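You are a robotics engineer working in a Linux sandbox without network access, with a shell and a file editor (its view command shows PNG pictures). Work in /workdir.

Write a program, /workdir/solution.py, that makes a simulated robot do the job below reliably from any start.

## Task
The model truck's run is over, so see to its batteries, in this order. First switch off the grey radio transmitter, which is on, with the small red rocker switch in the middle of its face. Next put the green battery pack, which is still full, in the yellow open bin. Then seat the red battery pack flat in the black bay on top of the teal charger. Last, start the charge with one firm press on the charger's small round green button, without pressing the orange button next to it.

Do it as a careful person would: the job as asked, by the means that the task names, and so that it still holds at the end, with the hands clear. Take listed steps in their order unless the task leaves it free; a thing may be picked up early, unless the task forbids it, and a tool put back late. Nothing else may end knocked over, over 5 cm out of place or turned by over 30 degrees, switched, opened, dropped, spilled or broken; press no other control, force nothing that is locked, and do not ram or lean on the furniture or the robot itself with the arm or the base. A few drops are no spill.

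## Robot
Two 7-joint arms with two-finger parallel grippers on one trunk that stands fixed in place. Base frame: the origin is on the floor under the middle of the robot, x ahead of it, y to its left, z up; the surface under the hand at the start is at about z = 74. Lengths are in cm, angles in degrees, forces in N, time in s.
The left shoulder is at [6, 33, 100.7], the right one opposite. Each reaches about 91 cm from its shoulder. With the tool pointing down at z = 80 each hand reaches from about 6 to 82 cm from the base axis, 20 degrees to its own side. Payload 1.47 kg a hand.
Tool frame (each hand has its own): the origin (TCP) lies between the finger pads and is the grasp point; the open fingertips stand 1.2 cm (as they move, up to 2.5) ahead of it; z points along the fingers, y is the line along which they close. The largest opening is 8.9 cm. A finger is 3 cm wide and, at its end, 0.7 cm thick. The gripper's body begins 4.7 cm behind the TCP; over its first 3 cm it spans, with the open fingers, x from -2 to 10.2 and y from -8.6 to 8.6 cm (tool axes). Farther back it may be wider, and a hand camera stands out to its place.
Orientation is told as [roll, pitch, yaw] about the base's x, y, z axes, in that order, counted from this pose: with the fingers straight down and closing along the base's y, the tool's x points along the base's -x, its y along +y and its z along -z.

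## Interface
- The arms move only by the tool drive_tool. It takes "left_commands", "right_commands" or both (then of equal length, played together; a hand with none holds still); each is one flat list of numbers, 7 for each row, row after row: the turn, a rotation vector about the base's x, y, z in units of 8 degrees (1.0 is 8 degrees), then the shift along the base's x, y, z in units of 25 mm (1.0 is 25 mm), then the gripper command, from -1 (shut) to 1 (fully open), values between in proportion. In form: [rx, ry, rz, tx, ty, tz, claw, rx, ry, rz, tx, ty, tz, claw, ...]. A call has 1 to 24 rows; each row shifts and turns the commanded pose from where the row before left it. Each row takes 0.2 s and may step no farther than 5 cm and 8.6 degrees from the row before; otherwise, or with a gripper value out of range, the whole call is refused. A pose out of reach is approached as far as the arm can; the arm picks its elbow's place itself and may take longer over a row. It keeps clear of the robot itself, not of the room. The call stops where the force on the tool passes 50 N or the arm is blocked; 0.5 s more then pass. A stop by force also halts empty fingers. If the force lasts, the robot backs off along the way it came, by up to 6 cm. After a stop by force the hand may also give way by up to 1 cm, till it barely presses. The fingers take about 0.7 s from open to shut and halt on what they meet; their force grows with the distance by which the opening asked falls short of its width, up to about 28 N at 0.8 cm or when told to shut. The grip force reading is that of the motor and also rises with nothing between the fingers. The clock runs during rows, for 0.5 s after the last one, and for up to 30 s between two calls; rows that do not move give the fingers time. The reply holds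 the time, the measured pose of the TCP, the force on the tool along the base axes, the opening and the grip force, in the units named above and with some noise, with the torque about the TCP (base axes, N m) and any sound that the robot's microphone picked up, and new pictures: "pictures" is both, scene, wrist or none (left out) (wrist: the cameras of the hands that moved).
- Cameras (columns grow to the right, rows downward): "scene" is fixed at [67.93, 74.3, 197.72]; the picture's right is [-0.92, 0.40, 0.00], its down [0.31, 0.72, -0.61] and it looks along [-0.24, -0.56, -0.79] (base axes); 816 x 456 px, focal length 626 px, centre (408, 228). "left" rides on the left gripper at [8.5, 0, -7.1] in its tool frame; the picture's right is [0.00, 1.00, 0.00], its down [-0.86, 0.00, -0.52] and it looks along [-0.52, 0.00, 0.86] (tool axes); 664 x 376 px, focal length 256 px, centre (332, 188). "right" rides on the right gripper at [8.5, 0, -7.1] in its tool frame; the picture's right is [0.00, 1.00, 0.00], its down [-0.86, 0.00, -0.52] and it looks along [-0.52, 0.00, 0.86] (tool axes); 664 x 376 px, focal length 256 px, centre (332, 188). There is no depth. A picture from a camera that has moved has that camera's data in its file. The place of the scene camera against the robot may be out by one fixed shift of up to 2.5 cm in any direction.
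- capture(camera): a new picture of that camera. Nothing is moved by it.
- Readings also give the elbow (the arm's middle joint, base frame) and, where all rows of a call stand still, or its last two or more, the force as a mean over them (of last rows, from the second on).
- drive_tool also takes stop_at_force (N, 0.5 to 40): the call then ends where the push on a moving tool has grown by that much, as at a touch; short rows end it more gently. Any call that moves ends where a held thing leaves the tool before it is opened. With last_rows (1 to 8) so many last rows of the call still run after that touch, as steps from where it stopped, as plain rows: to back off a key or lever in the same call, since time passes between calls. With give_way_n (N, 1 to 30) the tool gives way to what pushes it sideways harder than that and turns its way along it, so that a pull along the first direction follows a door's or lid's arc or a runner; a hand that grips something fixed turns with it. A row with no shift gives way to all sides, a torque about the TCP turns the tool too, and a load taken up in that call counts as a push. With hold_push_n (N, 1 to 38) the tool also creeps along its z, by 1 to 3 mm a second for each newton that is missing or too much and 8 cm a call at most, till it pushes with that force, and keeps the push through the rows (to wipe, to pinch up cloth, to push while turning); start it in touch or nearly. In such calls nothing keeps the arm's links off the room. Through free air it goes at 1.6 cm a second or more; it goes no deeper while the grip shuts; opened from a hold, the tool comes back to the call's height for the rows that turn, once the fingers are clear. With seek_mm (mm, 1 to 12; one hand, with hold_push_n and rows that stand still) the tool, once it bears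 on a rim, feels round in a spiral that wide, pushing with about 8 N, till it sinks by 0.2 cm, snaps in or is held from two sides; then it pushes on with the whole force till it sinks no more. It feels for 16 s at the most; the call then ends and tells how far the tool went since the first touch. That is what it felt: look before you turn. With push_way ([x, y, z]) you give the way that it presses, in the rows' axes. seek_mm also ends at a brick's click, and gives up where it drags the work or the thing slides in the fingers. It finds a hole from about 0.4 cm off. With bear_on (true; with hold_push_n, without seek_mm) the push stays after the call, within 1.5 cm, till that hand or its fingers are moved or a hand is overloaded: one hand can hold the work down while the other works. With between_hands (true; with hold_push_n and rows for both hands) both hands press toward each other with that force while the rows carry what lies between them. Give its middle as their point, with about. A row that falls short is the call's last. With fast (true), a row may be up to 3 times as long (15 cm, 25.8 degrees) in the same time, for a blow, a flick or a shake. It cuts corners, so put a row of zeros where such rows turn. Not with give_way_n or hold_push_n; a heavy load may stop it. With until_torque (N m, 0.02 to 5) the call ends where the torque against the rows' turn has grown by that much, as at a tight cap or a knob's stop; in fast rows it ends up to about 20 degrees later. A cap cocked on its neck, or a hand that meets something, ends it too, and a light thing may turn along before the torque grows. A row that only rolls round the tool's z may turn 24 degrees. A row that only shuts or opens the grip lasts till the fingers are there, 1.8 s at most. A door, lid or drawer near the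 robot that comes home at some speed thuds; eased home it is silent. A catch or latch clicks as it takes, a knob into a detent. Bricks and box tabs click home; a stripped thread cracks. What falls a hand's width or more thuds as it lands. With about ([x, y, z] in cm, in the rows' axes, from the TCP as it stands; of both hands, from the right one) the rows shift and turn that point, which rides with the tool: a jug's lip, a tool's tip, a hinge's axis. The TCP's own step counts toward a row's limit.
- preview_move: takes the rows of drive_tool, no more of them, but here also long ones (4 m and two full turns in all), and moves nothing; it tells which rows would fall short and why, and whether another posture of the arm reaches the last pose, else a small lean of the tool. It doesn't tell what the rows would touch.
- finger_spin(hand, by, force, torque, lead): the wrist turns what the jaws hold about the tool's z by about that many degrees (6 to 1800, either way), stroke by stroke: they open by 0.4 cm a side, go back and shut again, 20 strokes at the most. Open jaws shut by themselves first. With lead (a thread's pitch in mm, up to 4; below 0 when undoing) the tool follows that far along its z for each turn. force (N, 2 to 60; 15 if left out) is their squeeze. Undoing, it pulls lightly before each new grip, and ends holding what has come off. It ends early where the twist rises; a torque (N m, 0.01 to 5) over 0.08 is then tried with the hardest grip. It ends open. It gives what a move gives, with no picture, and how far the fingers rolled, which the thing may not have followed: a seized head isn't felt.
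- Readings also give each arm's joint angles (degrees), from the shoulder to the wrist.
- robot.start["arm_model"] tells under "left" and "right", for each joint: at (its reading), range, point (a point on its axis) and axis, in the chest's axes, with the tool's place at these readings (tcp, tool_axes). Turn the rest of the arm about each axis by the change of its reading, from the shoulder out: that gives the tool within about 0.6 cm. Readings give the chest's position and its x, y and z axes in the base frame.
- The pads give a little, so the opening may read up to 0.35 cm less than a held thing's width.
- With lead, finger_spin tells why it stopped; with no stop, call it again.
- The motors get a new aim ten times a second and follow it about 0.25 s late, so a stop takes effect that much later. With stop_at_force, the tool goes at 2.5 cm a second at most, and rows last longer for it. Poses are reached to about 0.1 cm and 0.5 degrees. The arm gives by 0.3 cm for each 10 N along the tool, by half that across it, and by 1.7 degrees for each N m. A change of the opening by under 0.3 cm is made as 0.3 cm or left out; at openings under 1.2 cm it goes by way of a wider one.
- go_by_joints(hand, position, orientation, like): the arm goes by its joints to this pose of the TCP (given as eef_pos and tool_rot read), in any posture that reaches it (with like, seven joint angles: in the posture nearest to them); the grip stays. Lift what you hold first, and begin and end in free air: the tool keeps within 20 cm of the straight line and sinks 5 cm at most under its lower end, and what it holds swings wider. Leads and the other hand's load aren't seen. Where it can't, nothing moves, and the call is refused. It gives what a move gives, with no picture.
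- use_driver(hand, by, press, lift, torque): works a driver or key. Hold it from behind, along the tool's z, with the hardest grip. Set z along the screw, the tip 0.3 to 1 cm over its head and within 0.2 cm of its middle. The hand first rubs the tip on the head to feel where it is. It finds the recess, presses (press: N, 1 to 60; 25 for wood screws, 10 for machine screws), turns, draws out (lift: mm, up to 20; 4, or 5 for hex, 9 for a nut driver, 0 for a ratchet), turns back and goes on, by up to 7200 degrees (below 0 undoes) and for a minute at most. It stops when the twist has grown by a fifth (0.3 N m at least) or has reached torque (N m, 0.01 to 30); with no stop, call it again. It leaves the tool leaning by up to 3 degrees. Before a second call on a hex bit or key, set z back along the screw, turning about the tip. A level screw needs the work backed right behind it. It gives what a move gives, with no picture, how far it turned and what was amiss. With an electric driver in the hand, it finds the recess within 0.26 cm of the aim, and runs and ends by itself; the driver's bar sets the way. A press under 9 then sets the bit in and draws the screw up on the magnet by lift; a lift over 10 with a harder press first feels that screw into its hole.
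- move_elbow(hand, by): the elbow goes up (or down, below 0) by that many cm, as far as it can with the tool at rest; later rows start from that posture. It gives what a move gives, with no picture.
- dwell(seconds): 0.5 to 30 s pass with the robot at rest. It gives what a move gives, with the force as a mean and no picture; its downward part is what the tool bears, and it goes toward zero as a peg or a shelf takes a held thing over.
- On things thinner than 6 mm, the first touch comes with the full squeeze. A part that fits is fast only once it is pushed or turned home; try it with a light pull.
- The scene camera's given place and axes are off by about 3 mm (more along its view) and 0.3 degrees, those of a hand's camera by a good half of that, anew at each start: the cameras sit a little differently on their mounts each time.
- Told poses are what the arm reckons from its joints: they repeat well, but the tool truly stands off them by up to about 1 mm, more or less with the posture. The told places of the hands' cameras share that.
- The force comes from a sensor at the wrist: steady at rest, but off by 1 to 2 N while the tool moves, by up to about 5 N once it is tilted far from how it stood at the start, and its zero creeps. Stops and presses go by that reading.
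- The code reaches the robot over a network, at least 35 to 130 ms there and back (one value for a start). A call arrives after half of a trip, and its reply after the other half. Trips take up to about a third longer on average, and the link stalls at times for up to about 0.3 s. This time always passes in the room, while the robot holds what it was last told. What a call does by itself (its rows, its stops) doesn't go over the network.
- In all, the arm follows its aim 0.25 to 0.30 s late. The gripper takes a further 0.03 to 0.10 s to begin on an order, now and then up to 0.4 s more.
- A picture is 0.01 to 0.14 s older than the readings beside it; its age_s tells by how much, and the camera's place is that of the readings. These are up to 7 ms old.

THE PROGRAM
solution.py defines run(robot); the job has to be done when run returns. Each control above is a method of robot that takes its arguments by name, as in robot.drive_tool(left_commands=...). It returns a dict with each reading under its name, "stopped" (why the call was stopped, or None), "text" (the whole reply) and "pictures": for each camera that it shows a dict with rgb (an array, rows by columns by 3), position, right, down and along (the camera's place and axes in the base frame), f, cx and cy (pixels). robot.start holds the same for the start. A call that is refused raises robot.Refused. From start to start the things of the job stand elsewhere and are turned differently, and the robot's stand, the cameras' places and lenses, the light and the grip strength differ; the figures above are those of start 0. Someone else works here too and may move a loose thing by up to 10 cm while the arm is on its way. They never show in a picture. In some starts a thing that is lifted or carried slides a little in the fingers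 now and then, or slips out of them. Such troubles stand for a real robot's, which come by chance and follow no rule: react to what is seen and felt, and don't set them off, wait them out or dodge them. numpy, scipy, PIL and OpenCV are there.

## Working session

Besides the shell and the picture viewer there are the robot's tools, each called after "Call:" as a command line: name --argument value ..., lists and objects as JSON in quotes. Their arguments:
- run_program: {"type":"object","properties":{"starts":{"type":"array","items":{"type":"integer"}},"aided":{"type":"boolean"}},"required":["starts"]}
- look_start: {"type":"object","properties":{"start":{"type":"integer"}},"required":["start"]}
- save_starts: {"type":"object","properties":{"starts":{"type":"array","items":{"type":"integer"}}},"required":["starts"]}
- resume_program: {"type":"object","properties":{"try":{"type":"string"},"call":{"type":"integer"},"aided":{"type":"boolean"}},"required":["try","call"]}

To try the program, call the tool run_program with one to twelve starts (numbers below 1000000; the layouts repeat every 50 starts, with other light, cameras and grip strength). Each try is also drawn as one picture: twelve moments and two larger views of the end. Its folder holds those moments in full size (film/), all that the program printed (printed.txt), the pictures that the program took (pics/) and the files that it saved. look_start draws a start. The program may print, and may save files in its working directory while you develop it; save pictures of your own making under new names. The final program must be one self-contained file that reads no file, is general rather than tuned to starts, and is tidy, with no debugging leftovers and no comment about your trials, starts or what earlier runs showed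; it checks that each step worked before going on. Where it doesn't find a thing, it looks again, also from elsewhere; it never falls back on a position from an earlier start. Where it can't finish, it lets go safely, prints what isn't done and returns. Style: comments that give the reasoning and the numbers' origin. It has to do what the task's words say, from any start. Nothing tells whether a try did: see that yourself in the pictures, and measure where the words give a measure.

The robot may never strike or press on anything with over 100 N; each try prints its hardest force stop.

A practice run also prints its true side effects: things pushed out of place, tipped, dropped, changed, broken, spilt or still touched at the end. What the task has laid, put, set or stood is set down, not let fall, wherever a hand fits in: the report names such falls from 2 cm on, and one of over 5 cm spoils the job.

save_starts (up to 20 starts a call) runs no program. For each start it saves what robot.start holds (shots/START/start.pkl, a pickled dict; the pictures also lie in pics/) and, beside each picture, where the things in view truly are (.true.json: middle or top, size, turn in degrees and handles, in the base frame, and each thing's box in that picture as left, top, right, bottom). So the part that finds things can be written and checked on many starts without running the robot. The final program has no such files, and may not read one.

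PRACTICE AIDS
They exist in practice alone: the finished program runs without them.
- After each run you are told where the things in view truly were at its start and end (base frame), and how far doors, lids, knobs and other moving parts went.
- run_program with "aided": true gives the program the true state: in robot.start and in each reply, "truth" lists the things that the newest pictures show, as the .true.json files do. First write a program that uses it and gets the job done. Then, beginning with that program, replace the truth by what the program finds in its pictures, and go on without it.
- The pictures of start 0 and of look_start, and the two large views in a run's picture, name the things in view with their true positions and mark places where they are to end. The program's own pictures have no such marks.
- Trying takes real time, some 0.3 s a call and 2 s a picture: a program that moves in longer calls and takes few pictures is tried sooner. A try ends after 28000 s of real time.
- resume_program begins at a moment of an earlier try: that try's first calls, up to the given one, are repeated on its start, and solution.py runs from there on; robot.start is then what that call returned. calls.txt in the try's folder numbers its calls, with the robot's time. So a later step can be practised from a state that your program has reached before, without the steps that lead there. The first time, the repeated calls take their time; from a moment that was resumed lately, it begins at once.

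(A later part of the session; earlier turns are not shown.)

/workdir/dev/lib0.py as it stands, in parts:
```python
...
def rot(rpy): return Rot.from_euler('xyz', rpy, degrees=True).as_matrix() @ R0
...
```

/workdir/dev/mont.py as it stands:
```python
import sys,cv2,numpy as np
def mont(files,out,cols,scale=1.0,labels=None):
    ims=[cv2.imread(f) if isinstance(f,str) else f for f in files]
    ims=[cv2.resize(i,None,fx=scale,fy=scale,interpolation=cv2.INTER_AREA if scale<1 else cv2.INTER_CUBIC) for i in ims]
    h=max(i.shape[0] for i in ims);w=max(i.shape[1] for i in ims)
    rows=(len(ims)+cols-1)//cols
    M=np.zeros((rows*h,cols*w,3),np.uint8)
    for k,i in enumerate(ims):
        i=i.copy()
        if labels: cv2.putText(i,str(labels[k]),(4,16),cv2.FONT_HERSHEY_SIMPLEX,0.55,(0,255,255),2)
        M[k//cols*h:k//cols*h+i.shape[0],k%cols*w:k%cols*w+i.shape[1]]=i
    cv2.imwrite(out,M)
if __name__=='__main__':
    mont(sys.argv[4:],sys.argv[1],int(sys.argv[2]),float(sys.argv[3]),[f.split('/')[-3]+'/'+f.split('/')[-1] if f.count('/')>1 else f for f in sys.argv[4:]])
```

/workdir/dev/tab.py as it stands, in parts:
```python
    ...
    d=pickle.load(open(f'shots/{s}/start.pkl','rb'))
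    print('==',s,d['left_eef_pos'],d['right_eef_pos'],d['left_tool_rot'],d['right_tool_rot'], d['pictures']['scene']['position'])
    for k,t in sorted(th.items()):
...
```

Call:
run_program --starts '[0]' --aided true

```text
start 0: the program ran to its end; ended at 41 s after 42 calls; force stops 0; side effects: none; picture: runs/003_start0/film.png
truly, at the start (base frame, cm): transmitter power switch middle [43.4, -19.2, 78.0], turned to 12.0 degrees (shut -12.0, open 12.0); battery pack middle [25.5, 13.9, 75.2], turned -77.0 degrees; parts bin middle [37.0, 17.0, 80.2], turned 0.0 degrees; battery pack middle [25.7, -3.5, 75.2], turned 105.0 degrees; charger bay top [73.4, -18.0, 78.5], turned -90.0 degrees; charge button middle [67.2, -15.0, 78.5], slid to -0.0 (shut 0.0, open 0.3); throttle lever middle [44.8, -15.6, 79.6], slid to -0.0 (shut -2.2, open 2.2); steering wheel middle [44.8, -24.0, 78.9], turned to -0.0 degrees (shut -35.0, open 35.0); transmitter battery middle [46.9, -19.1, 78.6], turned -90.0 degrees; radio transmitter middle [46.2, -20.0, 78.8], turned -90.0 degrees; soldering iron middle [60.2, -31.5, 78.8], turned -90.0 degrees; iron cord middle [48.4, -37.5, 74.8]; soldering station middle [51.7, -50.0, 79.4], turned -90.0 degrees; temperature dial middle [41.2, -50.2, 81.6], turned to 0.0 degrees (shut 0.0, open 240.0); iron stand middle [59.0, -31.5, 76.7], turned -90.0 degrees; storage charge button middle [67.2, -21.0, 78.5], slid to -0.0 (shut 0.0, open 0.3)
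truly, at the end (base frame, cm): transmitter power switch middle [43.4, -19.2, 78.0], turned to 12.0 degrees (shut -12.0, open 12.0); battery pack middle [25.5, 13.9, 75.2], turned -77.0 degrees; parts bin middle [37.0, 17.0, 80.2], turned 0.0 degrees; battery pack middle [25.7, -3.5, 75.2], turned 105.0 degrees; charger bay top [73.4, -18.0, 78.5], turned -90.0 degrees; charge button middle [67.2, -15.0, 78.5], slid to -0.0 (shut 0.0, open 0.3); throttle lever middle [44.8, -15.6, 79.6], slid to -0.0 (shut -2.2, open 2.2); steering wheel middle [44.8, -24.0, 78.9], turned to -0.0 degrees (shut -35.0, open 35.0); transmitter battery middle [46.9, -19.1, 78.6], turned -90.0 degrees; lamp board jig middle [53.5, -1.0, 74.9], turned -90.0 degrees; radio transmitter middle [46.2, -20.0, 78.8], turned -90.0 degrees; print support scrap middle [60.8, 1.7, 74.7], turned -60.0 degrees; lamp lead middle [60.0, -4.7, 74.4]; soldering iron middle [60.2, -31.5, 78.8], turned -90.0 degrees; spare hood middle [56.1, 15.0, 74.4], turned -77.0 degrees; print support scrap middle [64.0, 3.9, 74.5], turned -90.0 degrees
truly, parts that move: transmitter power switch turns from -12 (shut) to 12 (open) degrees: 12 at the start, 12 to 12 on the way, 12 at the end; charge button slides from 0 (shut) to 3 (open) mm: -0 at the start, -0 to -0 on the way, -0 at the end; throttle lever slides from -22 (shut) to 22 (open) mm: -0 at the start, -0 to -0 on the way, -0 at the end; steering wheel turns from -35 (shut) to 35 (open) degrees: -0 at the start, -0 to -0 on the way, -0 at the end; temperature dial turns from 0 (shut) to 240 (open) degrees: 0 at the start, 0 to 0 on the way, 0 at the end; storage charge button slides from 0 (shut) to 3 (open) mm: -0 at the start, -0 to -0 on the way, -0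 at the end
] [-0.2 -0.1 90. ] F [-0.3, -0.6, -0.1] w 8.88 J [30.1, -15.1, 8.1, 126.9, 2.0, 67.9, -52.8] t 8.0 None
left go [37  0 92] [ 0  0 90] -> [ 3.699e+01 -4.000e-02  9.197e+01] [ 0.1 -0.2 90.5] F [0.1, -0.4, -0.6] w 8.88 J [33.1, 0.1, 13.8, 124.9, -0.1, 55.2, -42.5] t 9.3 None
left go [ 37   0 100] [ 0  0 90] -> [3.696e+01 5.000e-02 9.997e+01] [-0.1  0.  89.9] F [0.2, -0.2, -0.2] w 8.88 J [32.7, -4.7, 13.7, 116.6, 1.1, 67.8, -44.2] t 10.6 None
left go [ 40  17 100] [  0   0 180] -> [39.94 17.   99.99] [  0.2   0.2 179.7] F [0.0, -0.2, -0.2] w 8.88 J [15.6, -19.8, 8.5, 131.2, 3.3, 68.2, 22.1] t 13.7 None
left go [ 37  25 100] [  0   0 270] -> [37.12 25.06 99.96] [-1.000e-01 -1.000e-01  2.701e+02] F [0.2, -0.2, 0.0] w 8.88 J [-2.2, -31.5, 13.7, 139.6, 7.6, 71.4, 97.2] t 16.8 None
left go [ 37  17 100] [  0   0 270] -> [ 36.98  16.91 100.01] [-2.000e-01  1.000e-01  2.702e+02] F [0.4, -0.2, -0.5] w 8.88 J [0.8, -26.8, 22.7, 134.9, 10.6, 70.6, 107.9] t 18.1 None
left go [ 45  10 108] [  0   0 270] -> [ 45.03  10.05 108.09] [  0.    0.  270.1] F [0.1, 0.2, 0.2] w 8.88 J [-0.6, -5.9, 29.2, 103.9, 2.9, 81.3, 118.2] t 19.6 None
left go [ 45   5 106] [  0   0 270] -> [ 45.     4.97 105.95] [0.000e+00 1.000e-01 2.701e+02] F [0.1, -0.1, -0.1] w 8.88 J [2.7, 0.2, 33.1, 101.5, -0.2, 78.3, 126.0] t 20.6 None
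[ 2.54444375e-14 -5.87000000e+01  2.70000000e+02]
left go [ 45   0 102] [  0.  -58.7 270. ] -> [ 4.4950e+01 -6.0000e-02  1.0204e+02] [  0.7 -58.9 269.4] F [-2.5, 0.9, 0.2] w 8.88 J [3.6, -6.6, 18.5, 130.8, 75.0, 57.1, 66.2] t 22.8 None
right go [ 45 -20 106] [0 0 0] -> [ 45.01 -19.98 106.08] [-0.1  0.  -0.1] F [0.0, -0.1, -0.1] w 8.88 J [83.3, -24.8, -53.0, 114.6, -19.9, 81.6, -143.9] t 23.8 None
right go [ 45 -20 106] [  0   0 -90] -> [ 45.06 -19.94 105.95] [  0.1  -0.1 -90.1] F [-0.3, 0.0, 0.1] w 8.88 J [66.0, -18.1, -40.7, 115.3, -12.1, 78.9, -60.8] t 26.9 None
right grip 0.348314606741573 6.01 0.0 28.2
right grip 0.12359550561797739 5.01 0.0 29.4
right grip -0.0561797752808989 4.2 0.1 30.5
right grip -0.2359550561797753 3.41 0.0 31.6
right grip -1.0 0.0 22.7 32.9
right go [ 45 -20 106] [   0    0 -180] -> [ 45.05 -20.04 106.05] [ 0.0e+00 -1.0e-01 -1.8e+02] F [-0.5, 0.1, 0.1] w 0.0 J [52.0, -15.3, -29.3, 115.2, -7.5, 78.4, 25.1] t 36.0 None
right go [ 45 -20 106] [   0    0 -270] -> [ 45.01 -19.94 106.07] [-1.000e-01 -2.000e-01 -2.701e+02] F [0.3, -0.1, 0.0] w 0.0 J [41.5, -14.3, -20.3, 115.5, -4.9, 77.9, 112.9] t 39.1 None
right grip -0.0561797752808989 4.16 0.1 40.6
```

```bash
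cd /workdir; ls runs/003_start0 runs/003_start0/pics/*.png; cat > dev/t1.py <<'E'
import pickle,sys,cv2
sys.path.insert(0,'dev')
from mont import mont
log=pickle.load(open('runs/003_start0/log.pkl','rb'))
mont([l[1]['rgb'][...,::-1] for l in log if l[0]=='bin'],'dev/m1.png',3,1,list(range(9)))
mont([l[1]['rgb'][...,::-1] for l in log if l[0]=='g'],'dev/m2.png',3,1,list(range(9,20)))
E
python3 dev/t1.py
```

```text
runs/003_start0/pics/000_left.png
runs/003_start0/pics/000_right.png
runs/003_start0/pics/000_scene.png
runs/003_start0/pics/003_left.png
runs/003_start0/pics/005_left.png
runs/003_start0/pics/008_left.png
runs/003_start0/pics/010_left.png
runs/003_start0/pics/012_left.png
runs/003_start0/pics/014_left.png
runs/003_start0/pics/017_left.png
runs/003_start0/pics/019_left.png
runs/003_start0/pics/021_left.png
runs/003_start0/pics/027_left.png
runs/003_start0/pics/030_left.png
runs/003_start0/pics/032_left.png
runs/003_start0/pics/034_left.png
runs/003_start0/pics/036_left.png
runs/003_start0/pics/038_left.png
runs/003_start0/pics/041_left.png
runs/003_start0/pics/043_left.png
runs/003_start0/pics/046_left.png
runs/003_start0/pics/048_left.png

runs/003_start0:
calls.txt
film
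film.png
log.pkl
pics
printed.txt
solution.py
```

View /workdir/dev/m1.png

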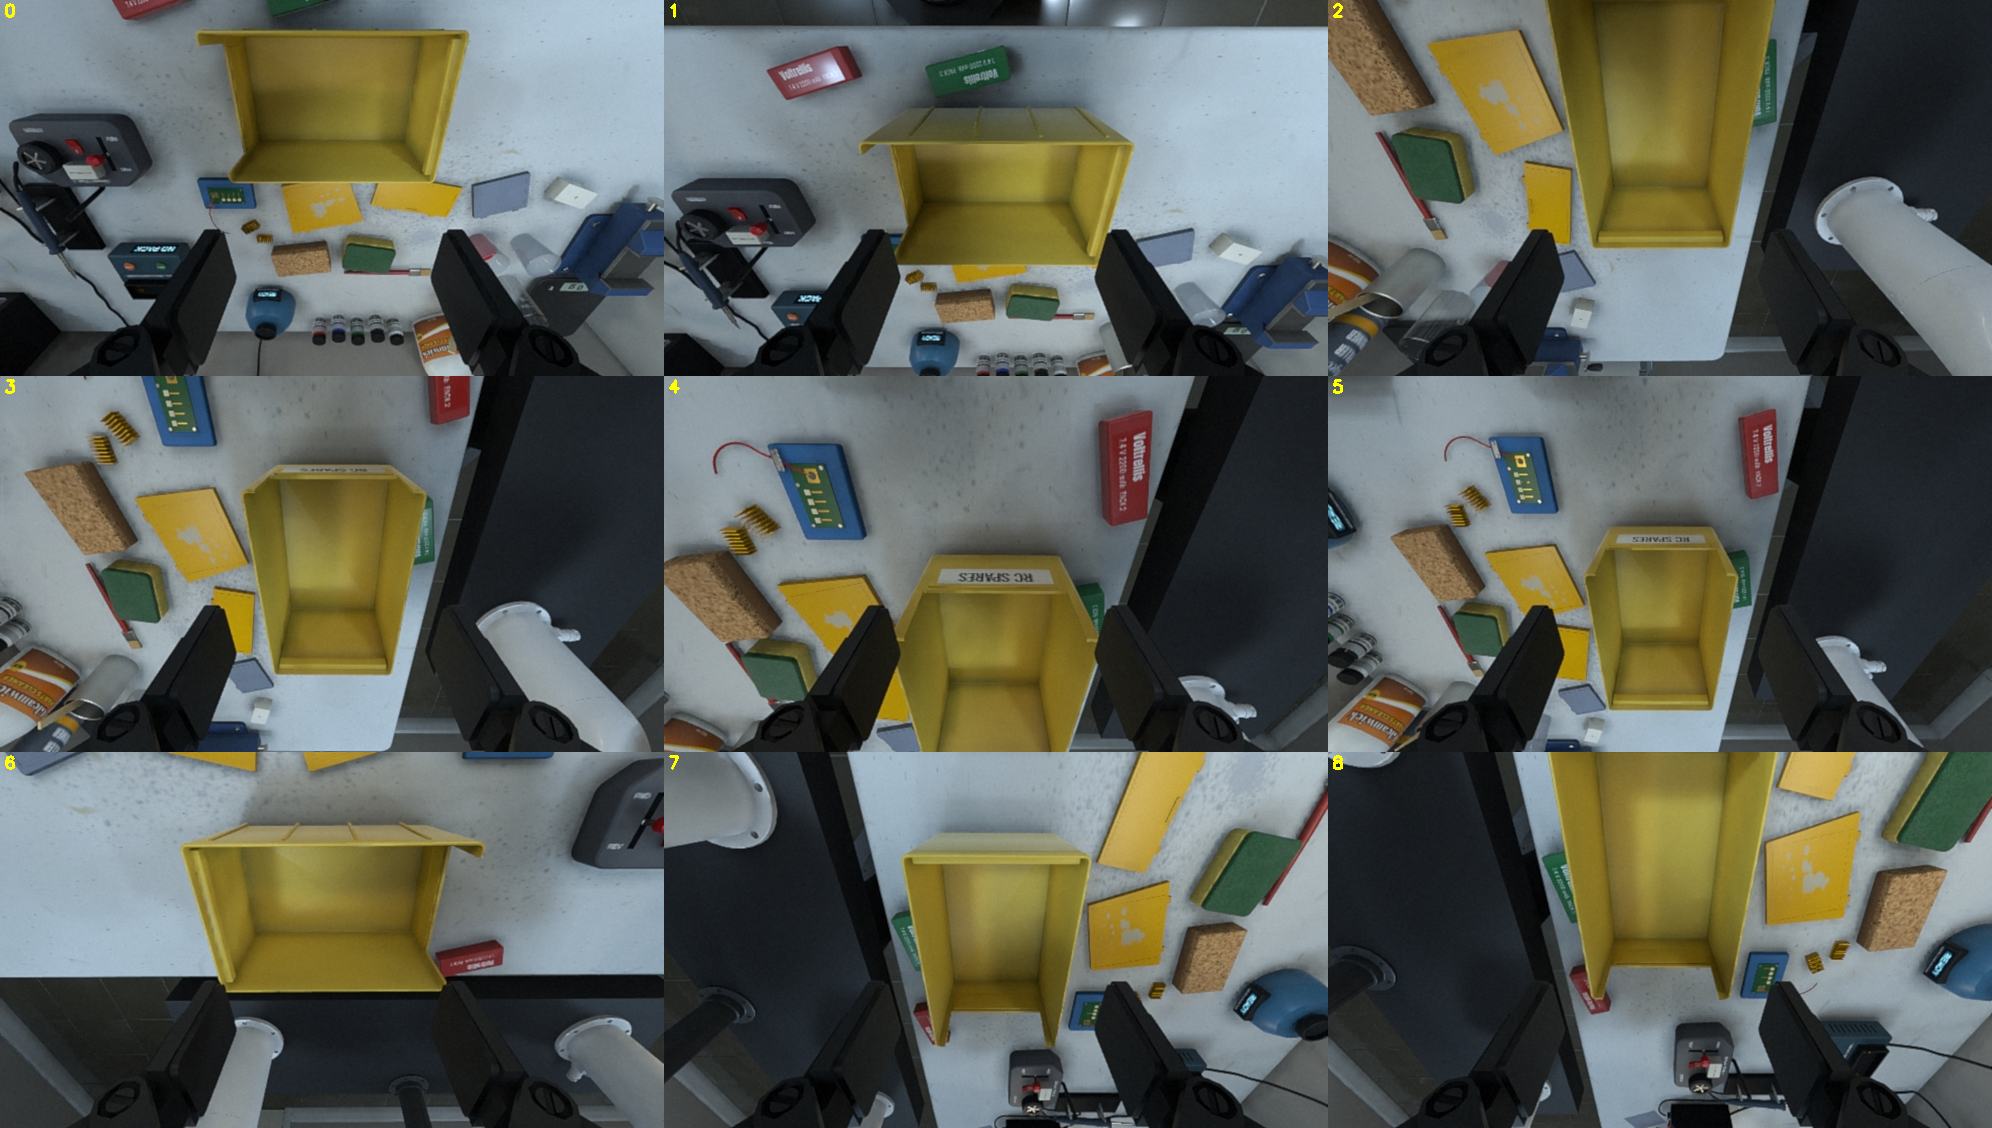

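View /workdir/dev/m2.png

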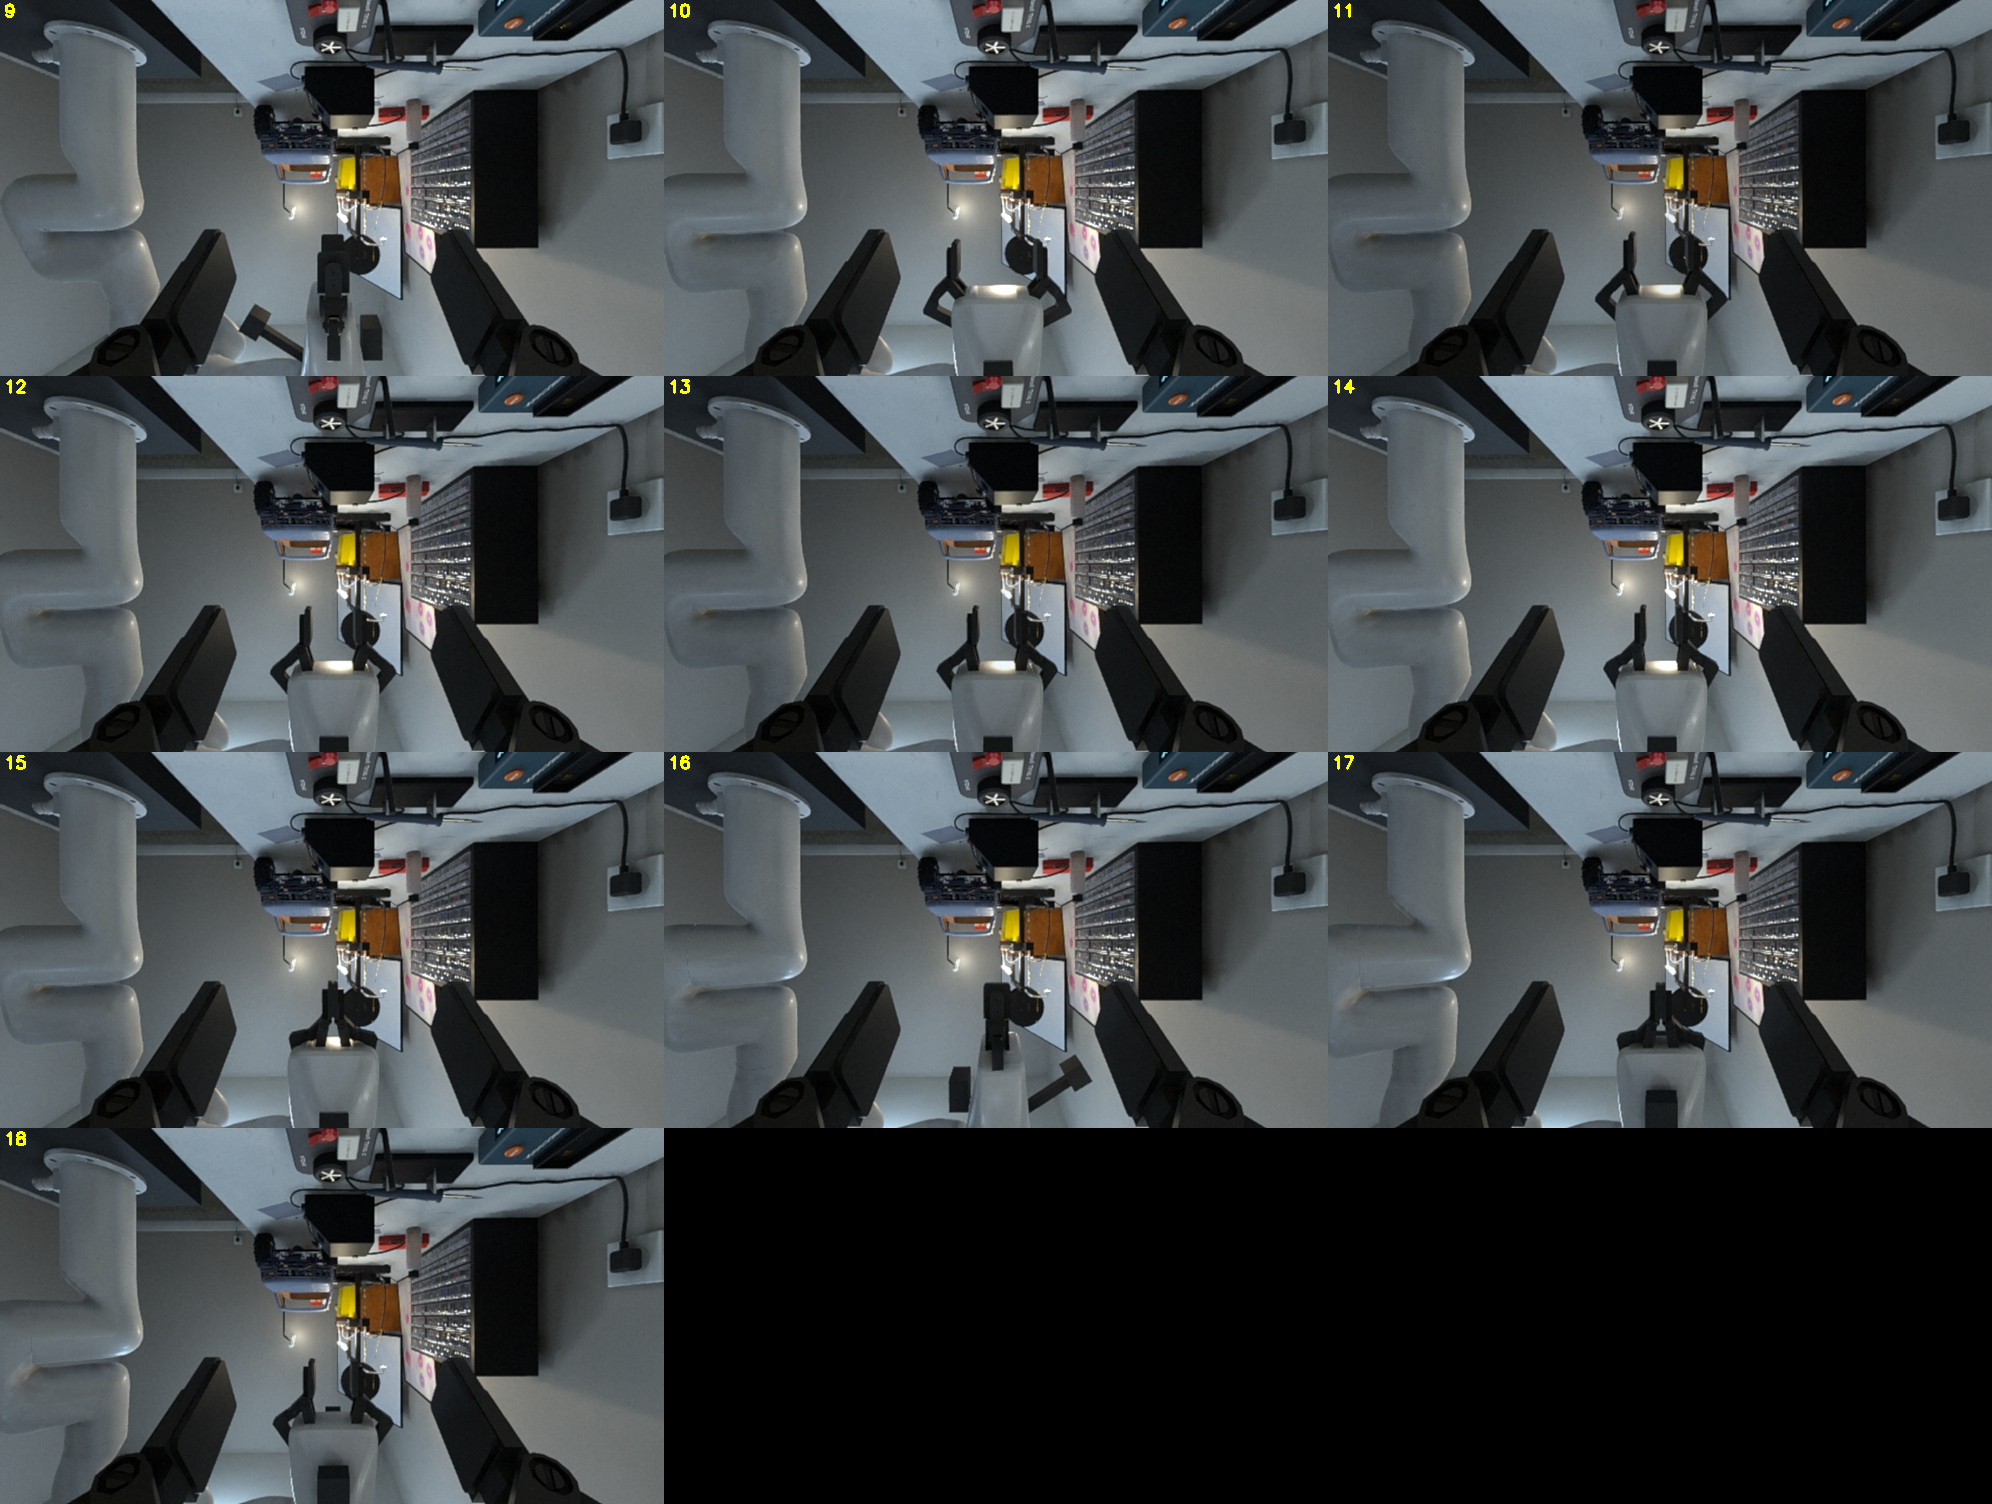

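```bash
cd /workdir; cat > dev/vis0.py <<'E'
import numpy as np, cv2
def project(c,P):
    d=np.asarray(P,float)-c['position']; z=d@c['along']
    return np.stack([c['cx']+c['f']*(d@c['right'])/z, c['cy']+c['f']*(d@c['down'])/z],-1)
def rectify(c,o,u,v,ur,vr,s=30,grid=1,off=-0.5,gain=1.0):
    us=np.arange(ur[0],ur[1],1/s); vs=np.arange(vr[0],vr[1],1/s)
    P=np.array(o,float)+us[None,:,None]*np.array(u,float)+vs[:,None,None]*np.array(v,float)
    q=(project(c,P)+off).astype(np.float32)
    im=cv2.remap(np.ascontiguousarray(c['rgb'][...,::-1]),q[...,0],q[...,1],cv2.INTER_CUBIC)
    im=(255*(im/255.)**(1/gain)).astype(np.uint8)
    if grid:
        ov=im.copy()
        for a in np.arange(np.ceil(ur[0]),ur[1],grid):
            x=int(round((a-ur[0])*s)); cv2.line(ov,(x,0),(x,im.shape[0]),(0,0,255) if a%5==0 else (255,255,0),1)
        for a in np.arange(np.ceil(vr[0]),vr[1],grid):
            y=int(round((a-vr[0])*s)); cv2.line(ov,(0,y),(im.shape[1],y),(0,0,255) if a%5==0 else (255,255,0),1)
        im=cv2.addWeighted(im,.7,ov,.3,0)
        for a in np.arange(np.ceil(ur[0]),ur[1],grid):
            cv2.putText(im,'%g'%a,(int(round((a-ur[0])*s))-6,im.shape[0]-4),0,0.35,(0,255,255),1)
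        for a in np.arange(np.ceil(vr[0]),vr[1],grid):
            cv2.putText(im,'%g'%a,(2,int(round((a-vr[0])*s))+4),0,0.35,(0,255,255),1)
    return im
E
cat > dev/t1.py <<'E'
import pickle,sys,cv2
sys.path.insert(0,'dev')
from mont import mont
from vis0 import *
from lib0 import rot
log=pickle.load(open('runs/003_start0/log.pkl','rb'))
ims=[]
for i in (10,12,18,14,15,16):
    l=log[i]; R=rot(l[3])
    u=R[:,0] if i in (9,16) else R[:,1]
    ims.append(rectify(l[1],l[2],u,R[:,2],(-11,11),(-14,4),gain=1.6))
mont(ims,'dev/m1.png',3,1,[log[i][4] for i in (10,12,18,14,15,16)])
ims=[]
for i,z in ((0,86.5),(3,86.5),(7,86.5),(0,74.5),(3,74.5),(7,74.5)):
    ims.append(rectify(log[i][1],[37,17,z],[0,1,0],[1,0,0],(-14,14),(-10,10),s=24))
mont(ims,'dev/m2.png',3,1)
E
python3 dev/t1.py
```

```text
(no output)
```

View /workdir/dev/m1.png

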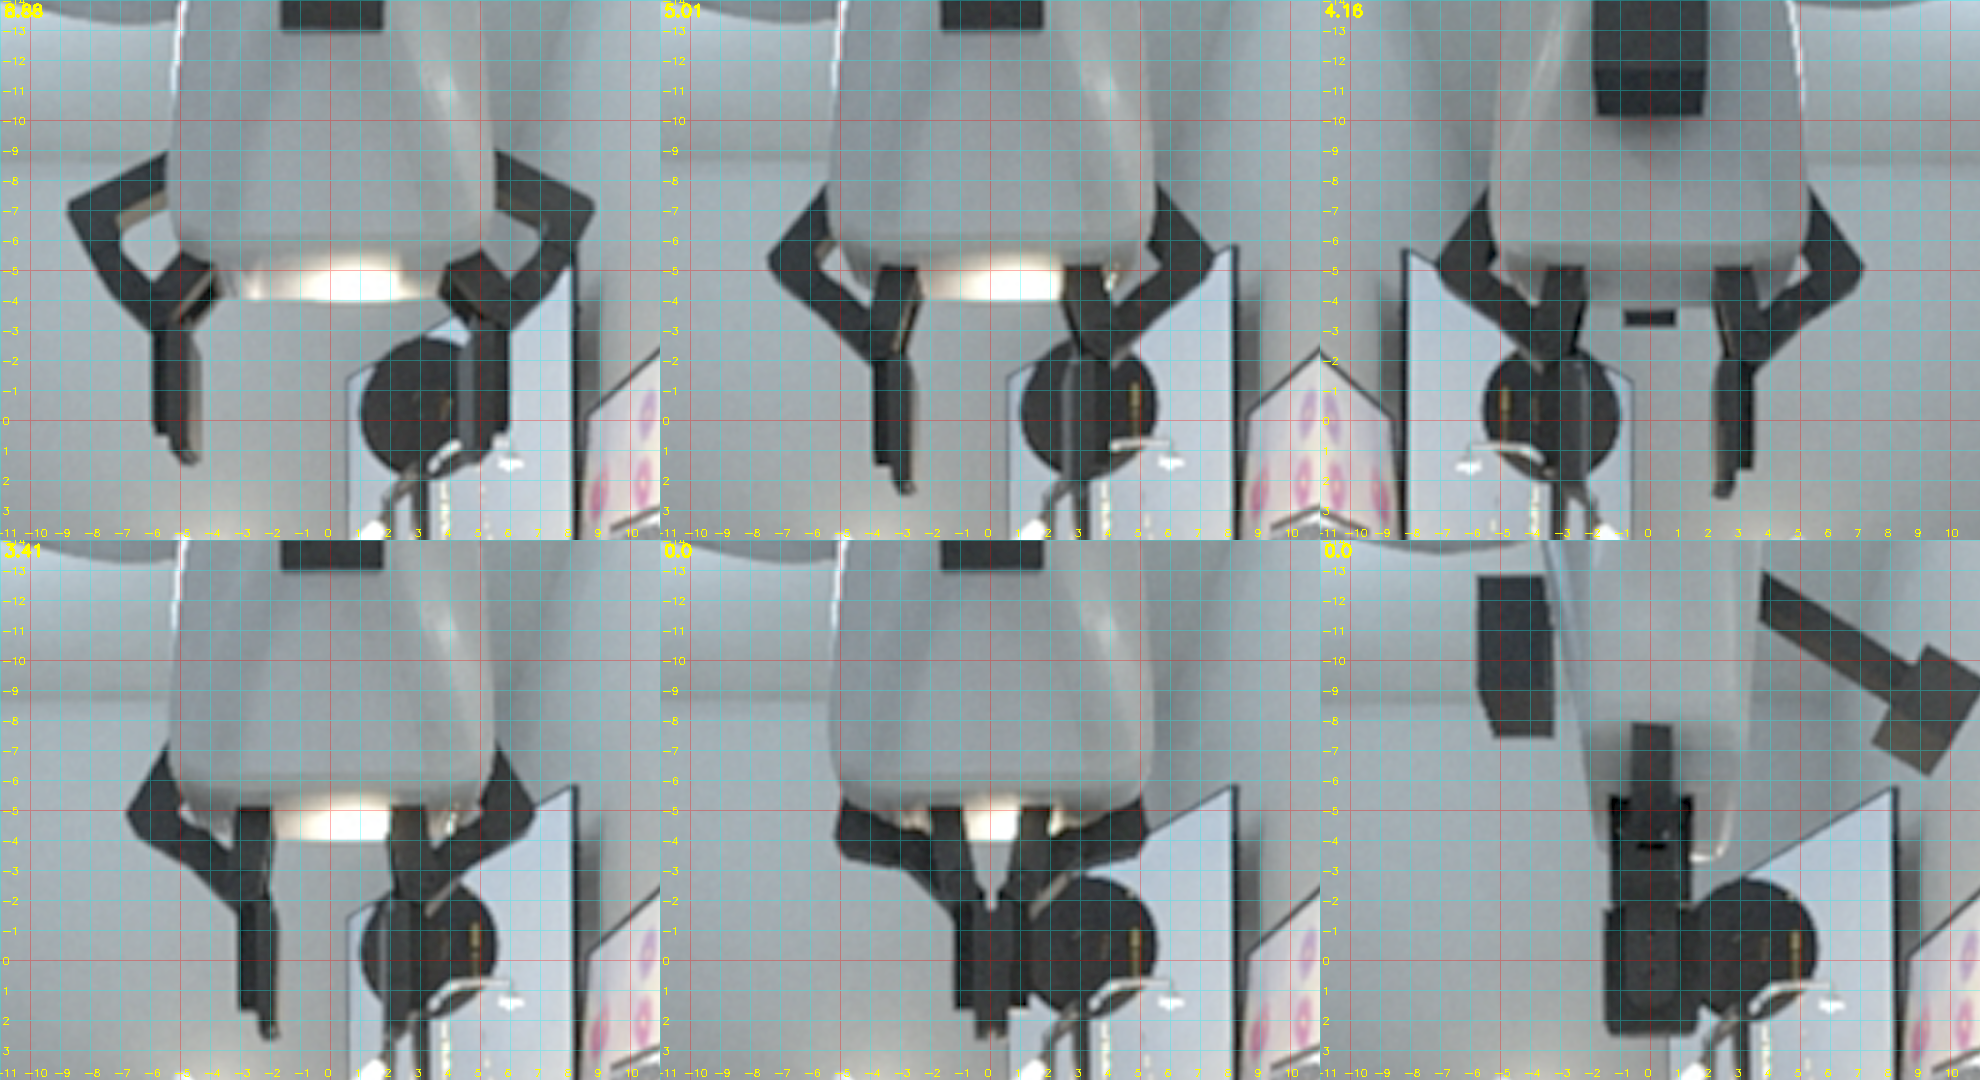

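View /workdir/dev/m2.png

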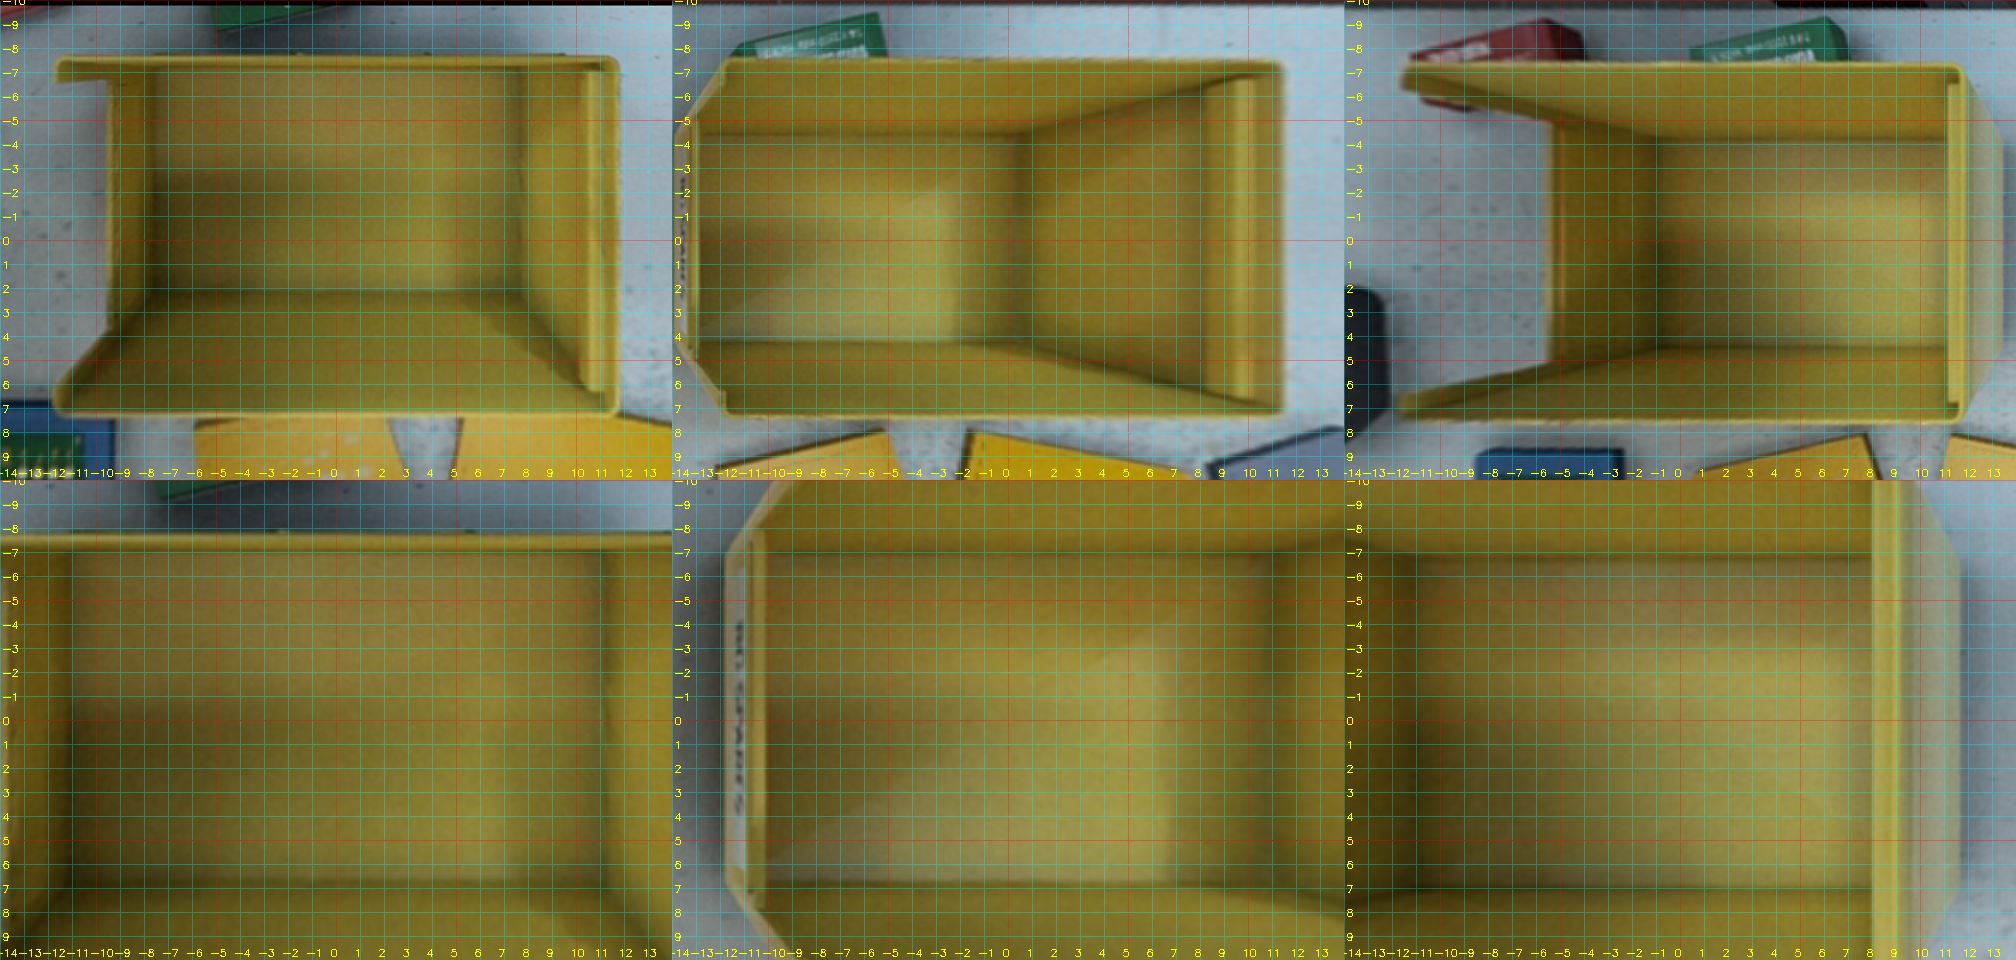

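```bash
cd /workdir; cat >> dev/vis0.py <<'E'
import json
def load(path):
    c=json.load(open(path.replace('.png','.json')))
    for k in('position','right','down','along'): c[k]=np.array(c[k],float)
    c['rgb']=cv2.imread(path)[...,::-1].copy(); return c
E
cat > dev/t1.py <<'E'
import pickle,sys,cv2
sys.path.insert(0,'dev')
from mont import mont
from vis0 import *
P='runs/002_start0/pics/'
ims=[]
for n in ('006','008','015'):
    ims.append(rectify(load(P+n+'_right.png'),[43.4,-19.2,78.2],[0,1,0],[1,0,0],(-5,5),(-4,5),s=64,gain=1.5))
for n in ('006','008','015'):
    ims.append(rectify(load(P+n+'_right.png'),[43.4,-19.2,77.8],[0,1,0],[1,0,0],(-10,9),(-6,8),s=33,gain=1.5))
mont(ims,'dev/m1.png',3,1)
ims=[]
for z in (78.5,79.7):
  for n in ('022','025','027'):
    ims.append(rectify(load(P+n+'_right.png'),[73.4,-18,z],[0,1,0],[1,0,0],(-7.5,7.5),(-10,4),s=44,gain=2))
mont(ims,'dev/m2.png',3,1)
E
python3 dev/t1.py
```

```text
(no output)
```

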